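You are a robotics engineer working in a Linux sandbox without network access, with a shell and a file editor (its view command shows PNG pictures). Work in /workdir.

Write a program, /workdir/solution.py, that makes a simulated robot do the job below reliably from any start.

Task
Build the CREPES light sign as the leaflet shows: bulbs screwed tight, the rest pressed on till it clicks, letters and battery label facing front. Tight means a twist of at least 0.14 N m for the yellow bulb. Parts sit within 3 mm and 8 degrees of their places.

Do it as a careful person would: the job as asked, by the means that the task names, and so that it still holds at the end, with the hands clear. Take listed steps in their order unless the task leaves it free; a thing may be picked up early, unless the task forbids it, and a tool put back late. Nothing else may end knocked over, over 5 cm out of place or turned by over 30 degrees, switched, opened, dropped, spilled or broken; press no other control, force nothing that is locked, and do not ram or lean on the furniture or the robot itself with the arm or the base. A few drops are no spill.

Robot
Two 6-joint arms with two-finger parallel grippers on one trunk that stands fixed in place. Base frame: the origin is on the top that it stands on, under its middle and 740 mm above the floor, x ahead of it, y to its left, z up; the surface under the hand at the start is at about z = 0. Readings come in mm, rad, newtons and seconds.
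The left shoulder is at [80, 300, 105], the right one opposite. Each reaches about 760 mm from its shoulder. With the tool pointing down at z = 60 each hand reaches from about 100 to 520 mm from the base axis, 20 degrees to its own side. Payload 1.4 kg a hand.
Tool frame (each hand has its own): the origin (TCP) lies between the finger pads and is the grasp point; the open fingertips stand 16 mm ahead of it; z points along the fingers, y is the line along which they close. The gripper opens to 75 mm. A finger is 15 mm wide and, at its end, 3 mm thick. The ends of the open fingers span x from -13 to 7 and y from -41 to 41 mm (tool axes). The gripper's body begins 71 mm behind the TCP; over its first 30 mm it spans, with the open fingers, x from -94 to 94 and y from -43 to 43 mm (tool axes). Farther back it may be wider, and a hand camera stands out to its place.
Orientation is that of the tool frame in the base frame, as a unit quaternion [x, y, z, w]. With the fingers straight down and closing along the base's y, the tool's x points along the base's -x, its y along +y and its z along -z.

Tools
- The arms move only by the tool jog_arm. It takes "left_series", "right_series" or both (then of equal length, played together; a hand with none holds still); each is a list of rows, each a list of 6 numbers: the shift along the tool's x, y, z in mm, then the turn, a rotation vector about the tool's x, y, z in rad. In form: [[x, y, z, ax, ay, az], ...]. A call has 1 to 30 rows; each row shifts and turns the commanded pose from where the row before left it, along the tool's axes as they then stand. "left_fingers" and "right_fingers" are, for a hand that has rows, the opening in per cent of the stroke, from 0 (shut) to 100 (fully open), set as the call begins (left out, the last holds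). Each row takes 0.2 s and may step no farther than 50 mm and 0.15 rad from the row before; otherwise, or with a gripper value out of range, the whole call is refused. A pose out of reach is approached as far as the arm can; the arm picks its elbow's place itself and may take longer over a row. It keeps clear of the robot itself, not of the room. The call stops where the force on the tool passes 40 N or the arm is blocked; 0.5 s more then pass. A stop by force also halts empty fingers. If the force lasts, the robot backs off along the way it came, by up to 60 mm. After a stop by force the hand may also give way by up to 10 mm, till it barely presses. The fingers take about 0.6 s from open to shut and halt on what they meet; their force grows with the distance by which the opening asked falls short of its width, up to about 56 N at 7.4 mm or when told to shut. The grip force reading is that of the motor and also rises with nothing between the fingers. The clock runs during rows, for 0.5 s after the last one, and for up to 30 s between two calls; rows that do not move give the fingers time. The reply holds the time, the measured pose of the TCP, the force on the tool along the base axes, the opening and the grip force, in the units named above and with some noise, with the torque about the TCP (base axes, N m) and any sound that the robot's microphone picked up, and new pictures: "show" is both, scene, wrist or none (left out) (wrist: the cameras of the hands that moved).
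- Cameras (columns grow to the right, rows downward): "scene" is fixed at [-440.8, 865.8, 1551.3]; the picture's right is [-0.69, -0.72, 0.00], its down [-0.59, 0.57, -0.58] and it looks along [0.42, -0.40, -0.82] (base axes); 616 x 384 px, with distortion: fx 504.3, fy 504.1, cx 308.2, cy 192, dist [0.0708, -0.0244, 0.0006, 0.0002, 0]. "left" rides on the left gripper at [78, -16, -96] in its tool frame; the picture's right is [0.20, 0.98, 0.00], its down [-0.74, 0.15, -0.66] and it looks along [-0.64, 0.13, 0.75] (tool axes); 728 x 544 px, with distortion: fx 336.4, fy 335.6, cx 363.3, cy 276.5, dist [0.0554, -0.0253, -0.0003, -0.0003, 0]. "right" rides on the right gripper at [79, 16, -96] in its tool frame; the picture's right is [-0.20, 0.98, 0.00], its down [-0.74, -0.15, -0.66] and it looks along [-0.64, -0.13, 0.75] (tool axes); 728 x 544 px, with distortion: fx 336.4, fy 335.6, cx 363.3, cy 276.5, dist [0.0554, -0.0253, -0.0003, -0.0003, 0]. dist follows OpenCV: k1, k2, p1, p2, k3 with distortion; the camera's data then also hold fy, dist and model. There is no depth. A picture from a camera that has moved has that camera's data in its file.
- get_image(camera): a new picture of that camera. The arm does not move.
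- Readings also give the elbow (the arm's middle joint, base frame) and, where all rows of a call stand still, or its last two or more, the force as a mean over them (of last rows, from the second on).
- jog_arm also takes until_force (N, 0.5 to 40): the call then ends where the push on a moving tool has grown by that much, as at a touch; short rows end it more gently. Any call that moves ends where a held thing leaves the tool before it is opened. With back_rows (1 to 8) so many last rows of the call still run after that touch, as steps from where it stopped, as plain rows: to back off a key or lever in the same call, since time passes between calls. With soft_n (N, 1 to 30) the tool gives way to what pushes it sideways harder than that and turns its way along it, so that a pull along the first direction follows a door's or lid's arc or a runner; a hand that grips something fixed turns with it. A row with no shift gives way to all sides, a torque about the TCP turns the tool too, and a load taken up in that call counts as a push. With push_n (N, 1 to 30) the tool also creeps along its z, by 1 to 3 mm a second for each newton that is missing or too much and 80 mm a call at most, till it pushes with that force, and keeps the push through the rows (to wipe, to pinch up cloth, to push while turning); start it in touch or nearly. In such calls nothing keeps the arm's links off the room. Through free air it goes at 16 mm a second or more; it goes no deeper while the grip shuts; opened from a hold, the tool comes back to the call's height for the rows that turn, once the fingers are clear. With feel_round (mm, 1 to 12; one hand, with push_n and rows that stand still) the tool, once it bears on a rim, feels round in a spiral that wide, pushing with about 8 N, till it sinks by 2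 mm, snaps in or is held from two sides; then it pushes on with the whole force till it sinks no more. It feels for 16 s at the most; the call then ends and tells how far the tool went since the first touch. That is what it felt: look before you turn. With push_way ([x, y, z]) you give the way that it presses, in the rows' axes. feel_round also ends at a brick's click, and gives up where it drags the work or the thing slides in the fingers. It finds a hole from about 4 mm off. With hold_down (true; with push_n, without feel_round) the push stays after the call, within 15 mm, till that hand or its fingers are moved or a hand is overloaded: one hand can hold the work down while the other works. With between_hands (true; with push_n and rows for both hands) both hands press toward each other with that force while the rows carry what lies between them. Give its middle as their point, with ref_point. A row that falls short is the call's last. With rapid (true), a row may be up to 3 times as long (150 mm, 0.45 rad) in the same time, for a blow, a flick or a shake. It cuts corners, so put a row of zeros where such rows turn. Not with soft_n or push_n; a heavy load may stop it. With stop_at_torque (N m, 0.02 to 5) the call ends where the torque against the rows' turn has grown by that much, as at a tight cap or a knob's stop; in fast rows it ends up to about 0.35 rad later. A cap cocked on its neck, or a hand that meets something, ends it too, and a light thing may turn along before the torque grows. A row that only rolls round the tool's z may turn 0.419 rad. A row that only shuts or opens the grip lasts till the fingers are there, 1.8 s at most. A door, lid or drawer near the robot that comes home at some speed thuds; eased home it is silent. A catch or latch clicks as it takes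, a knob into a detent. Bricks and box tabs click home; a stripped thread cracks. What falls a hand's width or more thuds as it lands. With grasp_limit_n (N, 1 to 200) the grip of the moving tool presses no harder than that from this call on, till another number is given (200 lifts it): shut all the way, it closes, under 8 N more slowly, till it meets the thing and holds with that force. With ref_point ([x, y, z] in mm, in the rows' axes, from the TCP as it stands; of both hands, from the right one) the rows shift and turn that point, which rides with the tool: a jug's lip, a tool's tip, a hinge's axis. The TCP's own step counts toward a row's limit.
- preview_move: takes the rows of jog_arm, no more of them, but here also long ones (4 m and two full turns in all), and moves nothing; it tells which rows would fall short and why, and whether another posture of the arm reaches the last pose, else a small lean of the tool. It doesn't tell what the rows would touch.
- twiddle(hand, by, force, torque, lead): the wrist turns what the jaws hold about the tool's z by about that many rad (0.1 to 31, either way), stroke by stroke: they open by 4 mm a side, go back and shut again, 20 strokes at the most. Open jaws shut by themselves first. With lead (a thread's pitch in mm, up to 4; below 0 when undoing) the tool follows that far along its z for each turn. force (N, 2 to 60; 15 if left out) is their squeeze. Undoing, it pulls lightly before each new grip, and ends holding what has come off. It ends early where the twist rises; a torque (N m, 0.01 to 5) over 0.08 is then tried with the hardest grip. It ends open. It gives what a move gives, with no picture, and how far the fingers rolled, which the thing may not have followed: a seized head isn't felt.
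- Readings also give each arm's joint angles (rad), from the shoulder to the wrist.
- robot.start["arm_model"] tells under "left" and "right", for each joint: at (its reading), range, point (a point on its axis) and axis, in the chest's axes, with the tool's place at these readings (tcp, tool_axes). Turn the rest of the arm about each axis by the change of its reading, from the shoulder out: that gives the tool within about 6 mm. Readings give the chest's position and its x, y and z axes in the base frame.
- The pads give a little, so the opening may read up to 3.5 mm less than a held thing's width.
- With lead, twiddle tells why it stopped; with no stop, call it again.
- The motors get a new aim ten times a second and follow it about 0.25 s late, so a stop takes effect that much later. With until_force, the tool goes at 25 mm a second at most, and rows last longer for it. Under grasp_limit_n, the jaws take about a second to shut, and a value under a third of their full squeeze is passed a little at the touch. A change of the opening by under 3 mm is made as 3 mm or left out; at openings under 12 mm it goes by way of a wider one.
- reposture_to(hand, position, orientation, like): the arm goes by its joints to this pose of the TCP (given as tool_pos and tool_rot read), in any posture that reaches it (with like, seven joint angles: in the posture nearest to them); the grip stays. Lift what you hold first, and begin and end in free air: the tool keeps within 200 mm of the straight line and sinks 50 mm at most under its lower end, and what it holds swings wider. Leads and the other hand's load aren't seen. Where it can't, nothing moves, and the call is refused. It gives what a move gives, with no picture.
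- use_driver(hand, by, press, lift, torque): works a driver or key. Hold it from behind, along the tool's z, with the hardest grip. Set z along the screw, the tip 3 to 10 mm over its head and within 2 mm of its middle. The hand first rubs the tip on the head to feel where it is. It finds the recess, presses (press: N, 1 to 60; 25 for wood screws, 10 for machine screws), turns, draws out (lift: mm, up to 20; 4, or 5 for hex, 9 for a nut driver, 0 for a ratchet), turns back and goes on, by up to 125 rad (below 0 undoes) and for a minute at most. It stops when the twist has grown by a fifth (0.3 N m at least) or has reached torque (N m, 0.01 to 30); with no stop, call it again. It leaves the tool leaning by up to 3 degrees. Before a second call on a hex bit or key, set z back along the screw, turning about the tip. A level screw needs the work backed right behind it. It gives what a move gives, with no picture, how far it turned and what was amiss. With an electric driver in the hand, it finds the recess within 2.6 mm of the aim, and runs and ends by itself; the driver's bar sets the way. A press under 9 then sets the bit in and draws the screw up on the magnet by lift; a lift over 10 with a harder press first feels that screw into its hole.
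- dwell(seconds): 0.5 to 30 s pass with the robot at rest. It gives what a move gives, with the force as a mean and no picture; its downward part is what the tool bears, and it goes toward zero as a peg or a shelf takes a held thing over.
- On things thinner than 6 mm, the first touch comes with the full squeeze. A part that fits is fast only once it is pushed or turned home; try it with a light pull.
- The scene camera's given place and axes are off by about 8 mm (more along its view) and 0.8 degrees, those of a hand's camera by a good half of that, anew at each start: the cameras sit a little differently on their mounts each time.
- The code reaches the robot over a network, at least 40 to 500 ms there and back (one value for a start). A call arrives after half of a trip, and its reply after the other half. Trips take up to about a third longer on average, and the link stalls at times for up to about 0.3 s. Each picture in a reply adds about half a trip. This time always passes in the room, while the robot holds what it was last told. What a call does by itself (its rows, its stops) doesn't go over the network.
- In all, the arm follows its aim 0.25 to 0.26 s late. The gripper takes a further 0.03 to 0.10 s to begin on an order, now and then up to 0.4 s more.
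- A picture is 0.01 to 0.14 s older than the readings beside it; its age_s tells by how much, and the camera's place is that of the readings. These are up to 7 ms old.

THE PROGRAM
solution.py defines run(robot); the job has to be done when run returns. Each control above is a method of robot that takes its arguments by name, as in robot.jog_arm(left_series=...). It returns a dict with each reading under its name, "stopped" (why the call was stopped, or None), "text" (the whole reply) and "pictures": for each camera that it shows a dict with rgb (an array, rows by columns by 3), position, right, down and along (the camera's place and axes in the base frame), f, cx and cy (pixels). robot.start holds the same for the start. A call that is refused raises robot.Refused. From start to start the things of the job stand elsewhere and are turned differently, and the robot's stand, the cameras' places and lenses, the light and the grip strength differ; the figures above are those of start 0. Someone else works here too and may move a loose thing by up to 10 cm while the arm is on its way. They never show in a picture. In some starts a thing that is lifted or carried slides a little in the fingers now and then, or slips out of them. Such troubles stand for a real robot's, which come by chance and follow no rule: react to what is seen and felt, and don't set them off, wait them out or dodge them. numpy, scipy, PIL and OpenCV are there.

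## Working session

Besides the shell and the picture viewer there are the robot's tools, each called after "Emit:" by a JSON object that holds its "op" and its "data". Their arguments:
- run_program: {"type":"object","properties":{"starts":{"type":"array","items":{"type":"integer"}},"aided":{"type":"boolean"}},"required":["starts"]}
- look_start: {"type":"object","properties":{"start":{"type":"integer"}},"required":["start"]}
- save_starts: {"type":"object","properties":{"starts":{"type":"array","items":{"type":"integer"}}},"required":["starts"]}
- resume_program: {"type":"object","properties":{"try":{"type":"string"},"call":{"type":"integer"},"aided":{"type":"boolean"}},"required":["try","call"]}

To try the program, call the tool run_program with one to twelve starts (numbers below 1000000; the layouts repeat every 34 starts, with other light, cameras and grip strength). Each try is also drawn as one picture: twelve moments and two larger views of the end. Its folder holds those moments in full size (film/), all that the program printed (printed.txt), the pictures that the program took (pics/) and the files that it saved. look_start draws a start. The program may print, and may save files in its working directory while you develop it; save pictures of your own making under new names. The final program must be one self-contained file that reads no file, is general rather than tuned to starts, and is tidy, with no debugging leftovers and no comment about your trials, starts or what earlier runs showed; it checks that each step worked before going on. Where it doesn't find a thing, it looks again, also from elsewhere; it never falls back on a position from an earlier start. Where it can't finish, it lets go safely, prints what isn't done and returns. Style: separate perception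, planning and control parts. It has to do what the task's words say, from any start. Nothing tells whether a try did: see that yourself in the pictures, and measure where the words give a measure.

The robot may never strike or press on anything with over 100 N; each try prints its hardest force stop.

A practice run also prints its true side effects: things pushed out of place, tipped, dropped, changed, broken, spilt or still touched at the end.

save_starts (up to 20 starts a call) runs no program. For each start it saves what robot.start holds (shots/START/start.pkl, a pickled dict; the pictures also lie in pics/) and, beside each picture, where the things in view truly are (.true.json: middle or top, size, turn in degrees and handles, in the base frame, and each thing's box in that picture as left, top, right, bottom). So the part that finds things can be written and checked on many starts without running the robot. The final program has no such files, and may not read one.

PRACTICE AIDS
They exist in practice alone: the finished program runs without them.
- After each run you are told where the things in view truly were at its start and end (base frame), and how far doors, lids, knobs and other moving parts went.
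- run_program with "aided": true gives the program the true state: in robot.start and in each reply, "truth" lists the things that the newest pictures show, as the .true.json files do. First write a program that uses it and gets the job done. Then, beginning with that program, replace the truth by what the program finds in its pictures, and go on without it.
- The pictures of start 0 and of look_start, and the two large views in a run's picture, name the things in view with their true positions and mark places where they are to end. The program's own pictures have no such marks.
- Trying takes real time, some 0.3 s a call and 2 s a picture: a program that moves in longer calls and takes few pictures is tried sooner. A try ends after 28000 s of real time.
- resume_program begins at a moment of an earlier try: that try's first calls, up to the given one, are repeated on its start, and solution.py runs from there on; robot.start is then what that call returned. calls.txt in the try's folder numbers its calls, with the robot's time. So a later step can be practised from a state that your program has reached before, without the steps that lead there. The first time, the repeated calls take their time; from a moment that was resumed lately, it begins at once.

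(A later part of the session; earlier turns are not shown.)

```bash
cd /workdir; cat src/81*.py src/82*.py src/85*.py
```

```text
# ----------------------------------------------------------------------------------------------
# Control: looking round
# ----------------------------------------------------------------------------------------------

LEAST_CREDIT = 0.22


def table_points(centre, radius, spacing):
    points = np.mgrid[70:830:spacing, -640:641:spacing, 15:16].reshape(3, -1).T.astype(float)
    return points[(foot_distance(points) < 760) & (np.linalg.norm((points - centre)[:, :2], axis=1) < radius)]


class Scout:
    """Takes the cameras to where they can see the table, the base and the parts."""

    def __init__(self, mover, random):
        self.mover, self.rig, self.eyes, self.room = mover, mover.rig, mover.eyes, mover.room
        self.table, self.clues = Wish(table_points(np.zeros(3), np.inf, 50), 420.0), []
        for arm in self.rig.arms.values():
            self.eyes.find_mount(arm)
        self.finders = {hand: ViewFinder(hand, arm.mount, random) for hand, arm in self.rig.arms.items()}

    def look(self, wish, hands=HANDS):
        """A list with the picture from the best view that can be reached, or an empty one."""
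        hands = [hand for hand in hands if not self.mover.hold or self.mover.hold.arm.hand != hand]
        views = [view for hand in hands for view in
                 self.finders[hand].ranked(self.mover.reach(self.rig.arms[hand]), self.rig.arms[hand].joints, wish)]
        for _, hand, joints in sorted(views, key=lambda view: -view[0]):
            wish.tried.append((hand, joints))
            try:
                self.mover.travel(self.mover.working_arm(hand), joints, STROKE)
            except Setback:
                continue
            if self.rig.arms[hand].mount_support < 0.7:
                self.eyes.find_mount(self.rig.arms[hand])
            picture = self.eyes.picture(self.rig.arms[hand])
            shown = wish.quality(picture.camera[None])[0] * picture.shows(picture.pixels_of(wish.points))
            wish.weights = wish.weights * (1 - 0.8 * shown)
            return [picture]
        return []

    def survey(self):
        """Finds the base, calibrates both arms on it, and maps the parts and the obstacles."""
        pictures = []
        for arm in self.rig.arms.values():
            self.room.landmarks.append(0.93 * arm.tool[:2, 3])
            self.mover.rise(arm, TALLEST + 50)
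        for hand in HANDS[:1] * 4 + HANDS[1:] * 4:
            pictures += self.look(self.table, [hand])
        for _ in range(8):
            self._sight_base(pictures)
            if self.rig.calibration.sightings:
                break
            pictures += self.look(self.table)
        else:
            raise Setback("the sign's base was not found")
        for hand in reversed(HANDS):
            pictures += self._calibrate(hand, 380.0, 2)
        self._map(pictures, {})
        for hand in HANDS:
            pictures += self._calibrate(hand, 230.0, max(self._sightings(hand) + 2, 4))
        self._map(pictures, self._study(pictures))
        for _ in range(5):
            if any(map(self.room.lacks, self.eyes.kinds.values())):
                self.search(self.table)

    def _sightings(self, hand):
        return sum(sighting.hand == hand for sighting in self.rig.calibration.sightings)

    def _sight_base(self, pictures):
        for picture in sorted(pictures, key=lambda picture: -np.sum(picture.looks[BLUE] > 128)):
            fit = self.eyes.search_base(self.eyes.placed(picture))
            if fit:
                self.eyes.learn(picture, fit)

    def _base_wish(self, distance):
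        places = np.array(list(product((-250, -195, -70, 70, 195, 250), (-40, 45), [45])), float)
        return Wish(carry(self.rig.calibration.base, places), distance)

    def find_base(self):
        """Finds the base anew when it is not where it was."""
        wish = self._base_wish(380.0)
        for picture in (picture for _ in range(5) for picture in self.look(wish)):
            fit, wish.weights = self.eyes.search_base(picture), 1.0
            if fit:
                distance, angle = apart(self.rig.calibration.base, picture.camera @ fit.seen_from)
                if distance > 7.0 or angle > 0.04:
                    self.rig.calibration.release_base()
                self.eyes.learn(picture, fit)
                self.room.follow_base()
                return

    def _calibrate(self, hand, distance, count):
        """Views the base till a hand has sighted it so many times."""
        wish, pictures = self._base_wish(distance), []
        while self._sightings(hand) < count and len(pictures) < 4:
            wish.weights = 1.0
            new = self.look(wish, [hand])
            if not new:
                break
            self._sight_base(new)
            pictures += new
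        return pictures

    def _map(self, pictures, finds, afresh=True):
        if afresh:
            self.room.forget_space()
        for picture in pictures:
            if self._sightings(picture.arm.hand):
                self.room.carve(self.eyes.placed(picture), self.eyes.empty_above(picture, finds.get(picture, [])))

    def _study(self, pictures, any_rest=False):
        """Enters the lacking parts that pictures agree on; returns what each picture showed of them."""
        rests = []
        for kind in filter(self.room.lacks, self.eyes.kinds.values()):
            lost = [thing for thing in self.room.lost if thing.kind is kind]
            usual = [nearest_rest(kind, thing.pose)[0] for thing in lost] or kind.rests[:1]
            anyhow = any_rest or any(thing.dropped for thing in lost)
            odds = [(rest, 1.0 if any(rest is other for other in usual) else 0.8 * anyhow) for rest in kind.rests]
            rests += [(kind, rest, likely) for rest, likely in odds if likely]
        for picture in pictures:
            for thing in self.eyes.search_parts(self.eyes.placed(picture), self.room.things, rests):
                clue = next((clue for clue in self.clues if clue.is_about(thing)), None)
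                if clue:
                    clue.finds.append((picture, thing))
                else:
                    self.clues.append(Clue([(picture, thing)]))
        finds = {}
        for vote, clue, kind in self._votes():
            if vote > LEAST_CREDIT and clue in self.clues and self.room.lacks(kind):
                self.clues.remove(clue)
                best = clue.best(kind)
                if kind.colour != PALE or not self.room.is_taken(best.middle):
                    best.pose[2, 3], best.credit = nearest_rest(kind, best.pose)[0][2, 3], vote
                    self.room.enter(best)
                    for picture, thing in clue.finds:
                        finds.setdefault(picture, []).append(thing)
        return finds

    def _votes(self):
        """(vote, clue, kind) for the lacking parts; pale ones come last, since glare on the others looks like them."""
        votes = [(clue.vote(kind), clue, kind) for clue in self.clues for kind in filter(self.room.lacks, self.eyes.kinds.values())]
        return sorted((vote for vote in votes if vote[0] > 0), key=lambda vote: (vote[2].colour == PALE, -vote[0]))

    def _study_seats(self, picture):
        """Enters the parts that have gone astray and stand on a seat of theirs."""
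        for kind in {thing.kind.name: thing.kind for thing in self.room.lost}.values():
            for seat in self.room.empty_seats(kind):
                place = self.rig.calibration.base @ seat.frame
                height = self.eyes.find_on_seat(picture, kind, seat, place)
                if height is not None and self.room.lacks(kind):
                    self.room.enter(Thing(kind, place @ shift(0, 0, height), seat=seat))

    def look_round(self, wish, any_rest=False):
        """Takes one more view and enters what it shows of lacking parts and of free space."""
        pictures = self.look(wish)
        for picture in pictures:
            self._study_seats(picture)
        finds = self._study(pictures, any_rest)
        for picture in pictures:
            known = [thing for thing in self.room.things if not thing.seated and self.eyes.confirms(picture, thing)]
            self._map([picture], {picture: finds.get(picture, []) + known}, afresh=False)

    def search(self, wish, any_rest=False):
        """Follows up the best clue to a lacking part; with none, or in vain, looks as wished."""
        known = len(self.room.things)
        for _, clue, kind in [vote for vote in self._votes() if len(vote[1].views) < 2][:1]:
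            self.look_round(Wish(carry(clue.best(kind).pose, kind.model.corners), 250.0, tried=clue.views), any_rest)
        if len(self.room.things) == known:
            self.look_round(wish, any_rest)

    def find_lost(self):
        """Looks for the parts that have gone astray, round where they last were."""
        while self.room.lost:
            thing, self.clues = self.room.lost[0], []
            for arm in self.rig.arms.values():
                self.mover.rise(arm, 125.0)
            near, far = (Wish(table_points(thing.middle, radius, radius / 5), 1.1 * radius + 130) for radius in (130, 260))
            for count, wish in enumerate([near] * 3 + [far] * 3):
                if thing in self.room.lost:
                    self.search(wish, any_rest=count > 0)
            self.room.lost = [other for other in self.room.lost if other.kind is not thing.kind]

    def find(self, kind):
        """Looks over the table till a loose part of a kind is known, and returns those known."""
        self.find_lost()
        for count in range(12):
            if self.room.loose(kind):
                break
            self.search(self.table, any_rest=count % 3 == 2)
        return self.room.loose(kind)

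    def read_label(self, thing):
        """Looks at the battery till its label tells its front and top; else the label is on the side not seen."""
        for side in (-1, -1, 1, 1) if thing.upright else (-1, -1):
            face = carry(thing.pose, list(product((-15, 15), [14 * side], (10, 40, 70))))
            if not thing.oriented:
                wish = Wish(face, 210.0, side * thing.pose[:3, 1], tried=thing.views)
                for picture in self.look(wish):
                    fit, frame = self.eyes.find_nearby(picture, thing.kind, thing.pose)
                    labelled = self.eyes.read_label(picture, frame if fit.support > 0.4 else thing.pose)
                    if labelled is not None:
                        thing.pose, thing.oriented = at_height(labelled, nearest_rest(thing.kind, labelled)[0]), True
        if not thing.oriented and label_shows(thing.pose):
            thing.pose = thing.pose @ pose(turn(2, np.pi))
# ----------------------------------------------------------------------------------------------
# Control: pressing parts home
# ----------------------------------------------------------------------------------------------

PUSHES = (18.0, 26.0, 33.0)
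# Where to try a part that does not go in, in mm along and across the camera's line of sight.
NUDGES = ((0.0, 0.0), (1.6, 0.0), (-1.6, 0.0), (0.0, 1.6), (0.0, -1.6), (3.2, 0.0), (-3.2, 0.0))


class BaseAstray(Setback):
    """The sign's base is not where it was."""


class Fitter:
    """Lines a held part up with its seat on the base, lowers it and presses it till it clicks."""

    def __init__(self, mover):
        self.mover, self.rig, self.eyes, self.room = mover, mover.rig, mover.eyes, mover.room

    def locate(self, picture, seat):
        """A seat's pose as a picture shows it; if it shows too little of the base, as it is known."""
        hold, calibration = self.mover.hold, self.rig.calibration
        others = [(thing.kind.model, thing.pose) for thing in self.room.things if thing.seat]
        others += [(hold.thing.kind.model, hold.pose)] if hold else []
        fit = self.eyes.measure_base(picture, others)
        if fit.support < 0.3 and fit.shown > 40:
            raise BaseAstray("the base is not where it was")
        distance, angle = apart(calibration.base @ seat.frame, picture.camera @ fit.seen_from @ seat.frame)
        if fit.support < 0.45 or fit.count < 25 or angle > 0.06:
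            return calibration.base @ seat.frame
        if distance > 8.0:
            calibration.release_base()
        self.eyes.learn(picture, fit)
        self.room.follow_base()
        return picture.camera @ fit.seen_from @ seat.frame

    def goal(self, seat):
        """Looks at the held part and its seat; returns the pose that the part is to have there."""
        hold = self.mover.hold
        picture = self.eyes.picture(hold.arm)
        self.mover.regard(picture)
        goal = self.locate(picture, seat)
        if hold.thing.kind.round:
            goal = goal @ pose(turn(2, heading(inverse(goal) @ hold.pose)))
        reach, tool = self.mover.reach(hold.arm, hold.thing), hold.tool_for(goal)
        if reach.room(tool) < -0.04 or reach.clearance(tool, hold.grip.width) < -5.0:
            raise NoWay(f"the {hold.thing.kind.name} has slid too far in the fingers")
        return goal

    def approach(self, seat, target, lift):
        """Carries the held part to its seat, with a halt to look on the way down; returns its pose there."""
        self.mover.carry_over(target, lift, seat.lead + 11.0, 32.0)
        goal = self.goal(seat)
        self.mover.carry_over(goal, 0.0, seat.lead + 11.0)
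        return goal

    def align(self, seat, descent, goal):
        """Brings the held part just over its seat by eye; returns the pose that it is to have there."""
        hold = self.mover.hold
        for count in range(6):
            self.mover.checked(descent.hover(hold.tool_for(shift(0, 0, seat.lead + 4.0) @ goal)))
            goal = self.goal(seat)
            error, leeway = to_step(inverse(goal) @ hold.pose), 1.0 + 0.3 * count
            if np.hypot(*error[:2]) < 0.6 * leeway and norm(error[3:]) < 0.016 * leeway:
                return goal
        raise Setback(f"the {hold.thing.kind.name} could not be lined up")

    def entries(self, seat, goal, depth, within):
        """Lowers the held part till it is that near its goal, trying round it; yields the descent each time it is."""
        hold = self.mover.hold
        descent = Descent(hold.arm, hold.tool_for(goal))
        for along, across in NUDGES:
            goal = self.align(seat, descent, goal)
            sight = unit((goal - hold.arm.tool @ hold.arm.mount)[:3, 3] * [1, 1, 0])
            nudged = shift(*along * sight + across * np.cross(UP, sight)) @ goal
            if along or across:
                self.mover.checked(descent.hover(hold.tool_for(shift(0, 0, seat.lead + 4.0) @ nudged), look=False))
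            self.mover.checked(descent.sink(hold.tool_for(shift(0, 0, -depth) @ nudged)))
            if (hold.pose - goal)[2, 3] < within and norm((hold.pose - nudged)[:2, 3]) < 6.0:
                yield descent, goal
            self.mover.checked(descent.sink(hold.tool_for(shift(0, 0, seat.lead + 8.0) @ nudged)))

    def press_home(self, seat, goal):
        """Presses the held part, which hangs over its seat, till it clicks, and lets go of it."""
        hold, self.rig.heard = self.mover.hold, ""
        for descent, goal in self.entries(seat, goal, 0.0, 0.55 * seat.lead):
            tool = shift(0, 0, (goal - hold.pose)[2, 3]) @ hold.arm.tool
            for force in PUSHES:
                if self.rig.clicked or descent.bear(tool, (tool @ hold.in_tool)[:3, 3], force):
                    break
            descent.bear(tool, goal[:3, 3], 0.0)
            if self.rig.clicked:
                hold.thing.seated = True
                self.mover.let_go(goal, opening_for(hold.grip.width, True), seat)
                return
            self.mover.checked()
        raise Setback(f"the {hold.thing.kind.name} did not click home")
# ----------------------------------------------------------------------------------------------
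# Control: screwing in a bulb
# ----------------------------------------------------------------------------------------------

STROKE_GAP = 2 * GLOBE_RADIUS + 17.0
# The squeeze (N) and the twist that ends a stroke (N m): for running the bulb down, and for making it tight.
SPINNING, TIGHTENING = (12.0, 0.2), (28.0, 0.33)


class Screwer:
    """Sets a bulb into its socket and turns it tight, stroke by stroke."""

    def __init__(self, fitter):
        self.fitter, self.mover = fitter, fitter.mover
        self.rig, self.eyes, self.room = fitter.rig, fitter.eyes, fitter.room

    def set_in(self, seat, goal):
        """Stands the held bulb, which hangs over a socket, on its thread and lets go of it."""
        for _, goal in self.fitter.entries(seat, goal, 2.0, 3.5):
            self.mover.let_go(goal, STROKE_GAP, seat)
            return
        raise Setback("the bulb did not go into its socket")

    def inspect(self, arm, thing):
        """Measures a bulb in its socket; returns its pose and how far it has still to sink."""
        picture = self.eyes.picture(arm)
        socket = self.fitter.locate(picture, thing.seat)
        rise = self.eyes.find_on_seat(picture, thing.kind, thing.seat, socket)
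        if rise is None:
            thing.seat, thing.dropped = None, True
            self.room.lose(thing)
            raise Setback("the bulb is not in its socket")
        thing.pose = socket @ shift(0, 0, rise)
        return thing.pose, rise + THREAD_LENGTH

    def screw_tight(self, thing):
        """Turns a bulb that stands in its socket till the twist rises, and checks that it has gone down."""
        reaches, planned = self.mover.reaches(thing), thing.pose
        hand, tools = best_stroke(reaches, planned, STROKE_GAP, [hand for hand, grip in thing.shunned if grip is None])
        if len(tools) < 6:
            raise Setback("there is no room to turn the bulb")
        thing.shunned.append((hand, None))
        arm = self.mover.working_arm(hand)
        self.mover.travel(arm, reaches[hand].joints(reaches[hand].eased(tools[0] @ shift(0, 0, -BACK_OFF))), STROKE_GAP)
        found, left = self.inspect(arm, thing)
        tools, sunk = shift(*(found - planned)[:3, 3]) @ tools, 0.0
        self.mover.move(arm, arm.line(arm.tool, tools[0], (12.0, 0.04)))
        tight = False
        while not tight and sunk < left + 6.0:
            turned, twisted = self.turn(arm, sinking(tools, sunk, left), FAST, *SPINNING)
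            sunk += turned * THREAD_PITCH / (2 * np.pi)
            if twisted or sunk > left + 1.5:
                turned, tight = self.turn(arm, sinking(tools, sunk, left), STEADY, *TIGHTENING, span=12)
                sunk += 0.2 + turned * THREAD_PITCH / (2 * np.pi)
        if tight and sunk < left - 5.0:
            self.turn(arm, sinking(tools, sunk, left)[::-1], FAST, TIGHTENING[0], 1.0)
        self.mover.back_off(arm, look=True)
        if self.inspect(arm, thing)[1] > 4.0 or not tight:
            raise Setback("the bulb has not turned tight")
        thing.seated = True

    def turn(self, arm, stroke, pace, squeeze, twist, span=None):
        """Swings the open hand back, grips the globe, turns it and opens; returns the angle and if the twist rose."""
        nearest = np.argmin(norm(to_step(inverse(arm.tool) @ stroke)[:, 3:], axis=1))
        first = max(min(nearest, len(stroke) - span), 0) if span else 0
        if nearest > first:
            self.mover.move(arm, paced(arm.as_read(stroke[first:nearest + 1][::-1]), SWIFT, True), rapid=True)
        arm.grip(0.0, grasp_limit_n=squeeze)
        if abs(arm.gap - 2 * GLOBE_RADIUS + 1.0) > 5.0:
            self.mover.back_off(arm, STROKE_GAP)
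            raise Setback("the bulb was not gripped")
        stopped = arm.jog(paced(arm.as_read(stroke[first:][:span]), pace, True), stop_at_torque=twist)
        reached = np.argmin(norm(to_step(inverse(arm.tool) @ stroke)[:, 3:], axis=1))
        arm.grip(STROKE_GAP)
        return (reached - first) * SWEEP_STEP, "torque" in (stopped or "")
```

```bash
cd /workdir; cat src/86*.py src/90*.py src/45*.py
```

```text
# ----------------------------------------------------------------------------------------------
# Planning: which part to move next, and how
# ----------------------------------------------------------------------------------------------

NEIGHBOURHOOD = 210.0


def lift_at(thing):
    """How far a part has to go straight up from where it rests."""
    if thing.seat:
        return thing.seat.lead + 8.0
    return 24.0 if thing.kind.name == "bulb" or carry(thing.pose, thing.kind.shell)[:, 2].min() > 15.0 else 12.0


def label_shows(frames):
    """Whether the hands' cameras can see the front of a battery that has these poses."""
    sideways = np.sum(frames[..., :2, 1] * unit(frames[..., :2, 3]), -1) > -0.1
    return sideways & (np.abs(frames[..., 2, 2]) > 0.9) | (frames[..., 2, 1] < -0.9)


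class Strategist:
    """Plans transfers and drags for the parts as the room now holds them."""

    def __init__(self, room, kinds, reaches, random):
        self.room, self.kinds, self.reaches, self.random = room, kinds, reaches, random
        self.daring = 0

    def station_at(self, seat, cost=0.0):
        return Station(self.kinds[seat.kind].alike(self.room.calibration.base @ seat.frame), seat.lead + 10.0, cost, seat)

    def layovers(self, thing, seat=None):
        """The stations at which a part can be left on its way to a seat."""
        kind = thing.kind
        if kind.name == "bulb":
            return [self.station_at(other, 0.5) for other in self.room.empty_seats(kind) if other is not seat]
        present = nearest_rest(kind, thing.pose)[0]
        rests = [rest for number, rest in enumerate(kind.rests) if number < kind.layovers or rest is present]
        stations = [Station(shift(*place, 0) @ SPINS @ rest, 12.0,
                            0.002 * max(0.0, 110.0 - width) + self.random.uniform(0, 0.01 + 0.1 * self.daring))
                    for place, width in self.room.free_spots(thing) for rest in rests if width > 62 or abs(rest[2, 2]) > 0.9]
        if kind.name == "battery" and not thing.oriented:
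            for station in stations:
                station.cost += 1.5 * ~label_shows(station.poses)
        return stations

    def _chain(self, thing, layovers, goals, **options):
        here = Station(thing.kind.alike(thing.pose), lift_at(thing), seat=thing.seat)
        return TransferPlanner(thing.kind, self.reaches(thing), here, layovers, goals, thing.shunned, **options).plan()

    def to_seat(self, things, seat):
        """The part with the cheapest chain of transfers to a seat, and that chain (empty if there is none)."""
        plans = [(*self._chain(thing, self.layovers(thing, seat), [self.station_at(seat)],
                               fewest=2 if seat.kind == "battery" and not thing.oriented else 1), thing) for thing in things]
        _, chain, thing = min(plans, key=lambda plan: (plan[0], foot_distance(plan[2].middle)))
        return thing, chain

    def coming(self, thing):
        """The parts that will be on the base by the time that a part has its turn."""
        seats = self.room.seats[:self.room.seats.index(self.room.empty_seats(thing.kind)[-1])]
        return [Thing(self.kinds[seat.kind], self.room.calibration.base @ seat.frame) for seat in seats]

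    def gets_hemmed_in(self, thing):
        """Whether the sign, as it grows, will stand in the way of a part that lies near it or far beyond it."""
        loose = [other for other in self.room.things if not other.seat]
        off_base = np.abs(carry(inverse(self.room.calibration.base), thing.middle)[:2]) - [210.0, 75.0]
        at_risk = off_base.max() < 150.0 or foot_distance(thing.middle) > 560.0
        return at_risk and not good_grips(self.reaches(*loose, coming=self.coming(thing)), thing.kind, thing.pose)

    def aside(self, thing, place):
        """A transfer that leaves a part lying well away from a place, or None."""
        goals = [station for station in self.layovers(thing) if norm((station.poses[0, :3, 3] - place)[:2]) > NEIGHBOURHOOD + 40.0]
        for station in goals:
            station.cost += 0.5 * (carry(station.poses[0], thing.kind.shell)[:, 2].max() > 45.0)
        chain = goals and self._chain(thing, [], goals, later_reaches=self.reaches(thing, coming=self.coming(thing)))[1]
        return chain[0] if chain else None

    def drag(self, thing, anyhow=False):
        """A drag that brings a lying part to or toward where it can be taken well, or (anyhow) elsewhere; or None."""
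        kind, frame = thing.kind, thing.pose
        if kind.name == "bulb" or carry(frame, kind.shell)[:, 2].max() > 45.0 or thing.seat:
            return None
        reaches, later = self.reaches(thing), self.reaches(thing, coming=self.coming(thing))
        planner = DragPlanner(kind, frame, Terrain(self.room.heights([thing])), later, self.random)
        rankings = [planner.to_grips, planner.toward_grips] + [planner.anywhere] * anyhow
        return next(filter(None, (drag_along(reaches, kind, frame, pull) for ranking in rankings for pull in ranking())), None)

    def neighbours(self, thing, place):
        """The other loose parts near a place, the nearest first."""
        others = [other for other in self.room.things if other is not thing and not other.seat and other.kind.name != "bulb"]
        others.sort(key=lambda other: norm((other.middle - place)[:2]))
        return [other for other in others if norm((other.middle - place)[:2]) < NEIGHBOURHOOD]
# ----------------------------------------------------------------------------------------------
# The job
# ----------------------------------------------------------------------------------------------

MOST_MOVES = 20


class Job:
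    """The leaflet's steps, each tried anew from what is seen till it is done."""

    def __init__(self, robot):
        self.rig, self.kinds, self.random = Rig(robot), kit(), np.random.default_rng(0)
        self.eyes = Eyes(self.rig, self.kinds)
        self.room = Room(self.rig.calibration, self.eyes.base)
        self.mover = Mover(self.rig, self.eyes, self.room)
        self.scout = Scout(self.mover, self.random)
        self.fitter = Fitter(self.mover)
        self.screwer = Screwer(self.fitter)
        self.strategist = Strategist(self.room, self.kinds, self.mover.reaches, self.random)

    def open_seats(self):
        return [seat for seat in self.room.seats if not any(thing.seated and thing.seat is seat for thing in self.room.things)]

    def build(self):
        self.scout.survey()
        base = self.rig.calibration.base
        bulbs = np.mean([thing.middle for thing in self.scout.find(self.kinds["bulb"])] or [base[:3, 3]], 0)
        foot = ARM_FOOT * [1, np.sign(bulbs[1]), 1]
        sockets = sorted(self.room.seats[:len(SOCKETS)], key=lambda seat: -norm((base @ seat.frame)[:3, 3] - foot))
        knob, battery, *letters = self.room.seats[len(SOCKETS):]
        for step in (sockets, [knob], [battery], letters[:3], letters[3:]):
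            if step[0] in (sockets[0], letters[0]):
                self.look_ahead()
            for seat in step * 2:
                if seat in self.open_seats():
                    self.fill(seat)

    def attempt(self, name, step, *arguments):
        """Does a step; after a setback, gets ready to go on."""
        try:
            step(*arguments)
        except Setback as setback:
            print(f"{name}: {setback}")
            self.strategist.daring += 1
            if isinstance(setback, BaseAstray):
                self.scout.find_base()
            self.put_away()

    def look_ahead(self):
        """Moves the parts that the growing sign would hem in."""
        for _ in range(3):
            self.scout.find_lost()
            for thing in list(self.room.things):
                if thing in self.room.things and not thing.seat and thing.kind.name != "bulb" and self.strategist.gets_hemmed_in(thing):
                    self.attempt(thing.kind.name, self.move_aside, thing, self.rig.calibration.base[:3, 3])

    def fill(self, seat):
        self.strategist.daring = 0
        for _ in range(MOST_MOVES):
            self.attempt(seat.name, self.advance, seat)
            if seat not in self.open_seats():
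                return

    def advance(self, seat):
        """Brings a part one move nearer to being fast in a seat."""
        things = self.scout.find(self.kinds[seat.kind])
        if not things:
            raise Setback(f"no {seat.kind} was found")
        things = [thing for thing in things if thing.seat is seat] or things
        if seat.kind == "bulb" and things[0].seat is seat:
            self.screwer.screw_tight(things[0])
            return
        if seat.kind == "battery" and not things[0].oriented and (things[0].upright or label_shows(things[0].pose)):
            self.scout.read_label(things[0])
        thing, chain = self.strategist.to_seat(things, seat)
        if chain:
            self.transfer(thing, chain[0])
        else:
            self.make_reachable(thing, seat)

    def transfer(self, thing, transfer):
        lift = lift_at(thing)
        self.mover.take(thing, transfer)
        self.deliver(transfer.station, transfer.target, lift)

    def deliver(self, station, target, lift):
        """Brings the held part to a pose at a station and leaves it there."""
        if station.seat is None:
            self.mover.carry_over(target, lift, station.lift + 10.0)
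            self.mover.put_down(target)
        elif station.seat.kind == "bulb":
            self.screwer.set_in(station.seat, self.fitter.approach(station.seat, target, lift))
        else:
            self.fitter.press_home(station.seat, self.fitter.approach(station.seat, target, lift))

    def move_aside(self, thing, place):
        """Carries or draws a part away from a place, if that can be done; returns whether it was."""
        transfer = self.strategist.aside(thing, place)
        if transfer:
            self.transfer(thing, transfer)
            return True
        return self.draw(thing)

    def draw(self, thing, anyhow=False):
        drag = self.strategist.drag(thing, anyhow)
        if drag:
            self.mover.drag(thing, drag)
        return drag is not None

    def make_reachable(self, thing, seat):
        """With no chain of transfers: draws the part to a better place, looks for free space, or clears some."""
        self.strategist.daring += 1
        at_hand = good_grips(self.mover.reaches(thing), thing.kind, thing.pose) > 0
        if not at_hand and self.draw(thing):
            return
        place = (self.rig.calibration.base @ seat.frame)[:3, 3] if at_hand else thing.middle
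        points = table_points(place, 200.0, 20)
        unseen = self.room.unexplained()[map_cells(points)] > LEVELS[1]
        if unseen.any() and len(thing.views) < 2 + self.strategist.daring // 5:
            self.scout.look_round(Wish(points[unseen], 300.0, tried=thing.views))
        elif not any(self.move_aside(other, place) for other in self.strategist.neighbours(thing, place)):
            self.draw(thing, anyhow=True)

    def put_away(self):
        """After a setback: sets a held part down wherever that can be done."""
        hold = self.mover.hold
        if hold is None or not self.mover.lift_clear():
            return
        thing, places = hold.thing, []
        reach, gap = self.mover.reach(hold.arm, thing), opening_for(hold.grip.width)
        stations = self.strategist.layovers(thing)
        if thing.kind.name == "bulb" and abs(thing.pose[2, 3] - BLOCK_FLOOR) < 8.0:
            stations.append(Station(thing.pose @ SPINS, 24.0, 1.5))
        for station in stations:
            tools = hold.tool_for(station.poses)
            room = np.minimum(reach.room(tools), reach.room(shift(0, 0, station.lift) @ tools))
            for index in np.flatnonzero(room > 0.05):
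                if reach.clearance(tools[index], gap) > 3.0:
                    travel = np.abs(reach.joints(tools[index]) - hold.arm.joints).max()
                    places.append((station.cost[index] + 0.3 * travel - min(room[index], 0.2), station, station.poses[index]))
        for _, station, target in sorted(places, key=lambda place: place[0])[:12]:
            try:
                self.deliver(station, target, 0.0)
            except Setback as setback:
                print(f"{thing.kind.name}: {setback}")
            if self.mover.hold is None:
                thing.shunned.append((hold.arm.hand, hold.grip))
                return
        self.mover.abandon()

    def finish(self):
        for arm in self.rig.arms.values():
            try:
                self.mover.park(arm)
            except Setback:
                self.mover.rise(arm, TALLEST)
        if self.open_seats():
            print("Not done: " + ", ".join(seat.name for seat in self.open_seats()))
        else:
            print("The sign is built.")


def run(robot):
    job = Job(robot)
    try:
        job.build()
    except Setback as setback:
        print(f"Stopped: {setback}")
    job.finish()
# ----------------------------------------------------------------------------------------------
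# Perception: where the tools and cameras truly are
# ----------------------------------------------------------------------------------------------


def gravity_load(hand, joints):
    """A rough figure for the torque (N m) that the arm's own weight puts on each joint."""
    tool, points, axes = arm_chain(hand, joints)
    masses = [((points[..., 1, :] + points[..., 2, :]) / 2, 1.3, 2), ((points[..., 2, :] + points[..., 3, :]) / 2, 1.0, 3),
              (points[..., 3, :], 0.4, 4), (points[..., 4, :], 0.4, 5), (carry(tool, [-44.0, 0.0, -90.0]), 0.8, 6)]
    return sum(np.sum(np.cross(place[..., None, :] - points, -9.81e-3 * mass * UP) * axes, -1) * (np.arange(6) < borne_by)
               for place, mass, borne_by in masses)


@dataclass
class Sighting:
    """A thing's measured pose from one hand; expected is None for the sign's base."""
    hand: str
    joints: np.ndarray
    from_tool: np.ndarray
    whiten: np.ndarray
    expected: np.ndarray


class Calibration:
    """Each joint's offset, gain and sag, and the place of the sign's base, fitted to all sightings."""

    USUAL_POSTURE = np.array([0.0, 0.5, 1.4, 1.1, np.pi / 2, 0.0])
    DEVIATIONS = np.concatenate([np.tile(np.repeat([0.05, 0.008, 0.003], 6), 2), [500.0, 500.0, 2.0]])

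    def __init__(self):
        self.values = np.zeros(len(self.DEVIATIONS))
        self.spread = np.diag(self.DEVIATIONS ** 2)
        self.sightings = []

    @property
    def base(self):
        return on_table(*self.values[-3:])

    def error(self, hand, joints, values=None):
        """What has to be added to joint readings."""
        values = self.values if values is None else values
        offset, gain, sag = np.split(values[..., 18 * HANDS.index(hand):][..., :18], 3, -1)
        return offset + gain * (joints - self.USUAL_POSTURE) + sag * gravity_load(hand, joints)

    def true_joints(self, hand, joints):
        return joints + self.error(hand, joints)

    def true_tool(self, hand, joints):
        return arm_pose(hand, self.true_joints(hand, joints))

    def read_joints(self, hand, tool):
        """The readings at which the tool truly has these poses."""
        true = arm_joints(hand, tool)
        return true - self.error(hand, true - self.error(hand, true))

    def doubt(self, hand, joints):
        """Covariance of the true tool pose, as a step in its own axes."""
        trials = self.values + np.diag(self.DEVIATIONS) * 1e-3
        moved = arm_pose(hand, joints + self.error(hand, joints, trials))
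        jacobian = to_step(inverse(self.true_tool(hand, joints)) @ moved).T / (self.DEVIATIONS * 1e-3)
        return jacobian @ self.spread @ jacobian.T + spread_of(1.5, 0.25)

    def learn(self, hand, joints, mount, fit, expected=None):
        """Takes in a fit of the base, or of a loose thing whose height and tilt are as expected."""
        from_tool = mount @ fit.seen_from
        lever = adjoint(inverse(from_tool))
        spread = np.linalg.inv(fit.information + np.linalg.inv(spread_of(300, 60))) + lever @ spread_of(1.0, 0.2) @ lever.T
        if expected is not None:
            spread += spread_of([300, 300, 0.5], [0.3, 0.3, 60], axes=expected[:3, :3].T)
        elif not any(sighting.expected is None for sighting in self.sightings):
            first = self.true_tool(hand, joints) @ from_tool
            self.values[-3:] = *first[:2, 3], heading(first)
        self.sightings.append(Sighting(hand, joints, from_tool, np.linalg.inv(np.linalg.cholesky(spread)), expected))
        for _ in range(6):
            if self._improve() < 0.01:
                break

    def release_base(self):
        """The base has been moved: the sightings so far keep its old place, and the next one gives the new."""
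        for sighting in self.sightings:
            sighting.expected = self.base if sighting.expected is None else sighting.expected

    def _misses(self, trials):
        """The whitened misses (trial, sighting, 6) for a stack of trial values."""
        base, misses = on_table(*trials[:, -3:].T)[:, None], []
        for hand in HANDS:
            own = [sighting for sighting in self.sightings if sighting.hand == hand]
            if own:
                joints, from_tool, whiten = (np.array([getattr(sighting, name) for sighting in own])
                                             for name in ("joints", "from_tool", "whiten"))
                expected = np.stack([base[:, 0] if s.expected is None else np.broadcast_to(s.expected, base[:, 0].shape)
                                     for s in own], 1)
                seen = arm_pose(hand, joints + self.error(hand, joints, trials[:, None])) @ from_tool
                misses.append(np.einsum("sij,tsj->tsi", whiten, to_step(inverse(expected) @ seen)))
        return np.concatenate(misses, 1)

    def _improve(self):
        """One robust Gauss-Newton step; returns its size."""
        count = len(self.values)
        misses = self._misses(self.values + np.vstack([np.zeros(count), np.diag(self.DEVIATIONS) * 1e-4]))
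        slopes = ((misses[1:] - misses[0]) / 1e-4).reshape(count, -1)
        sizes = np.sum(misses[0] ** 2, 1)
        weights = np.repeat(1 / (1 + sizes / max(16.0, 3 * np.median(sizes))), 6)
        pull = self.values / self.DEVIATIONS * (np.arange(count) < count - 3)
        spread = np.linalg.inv((slopes * weights) @ slopes.T + np.eye(count))
        step = -spread @ (slopes @ (weights * misses[0].ravel()) + pull)
        self.values += step * self.DEVIATIONS
        self.spread = spread * np.outer(self.DEVIATIONS, self.DEVIATIONS)
        return np.abs(step).max()
```

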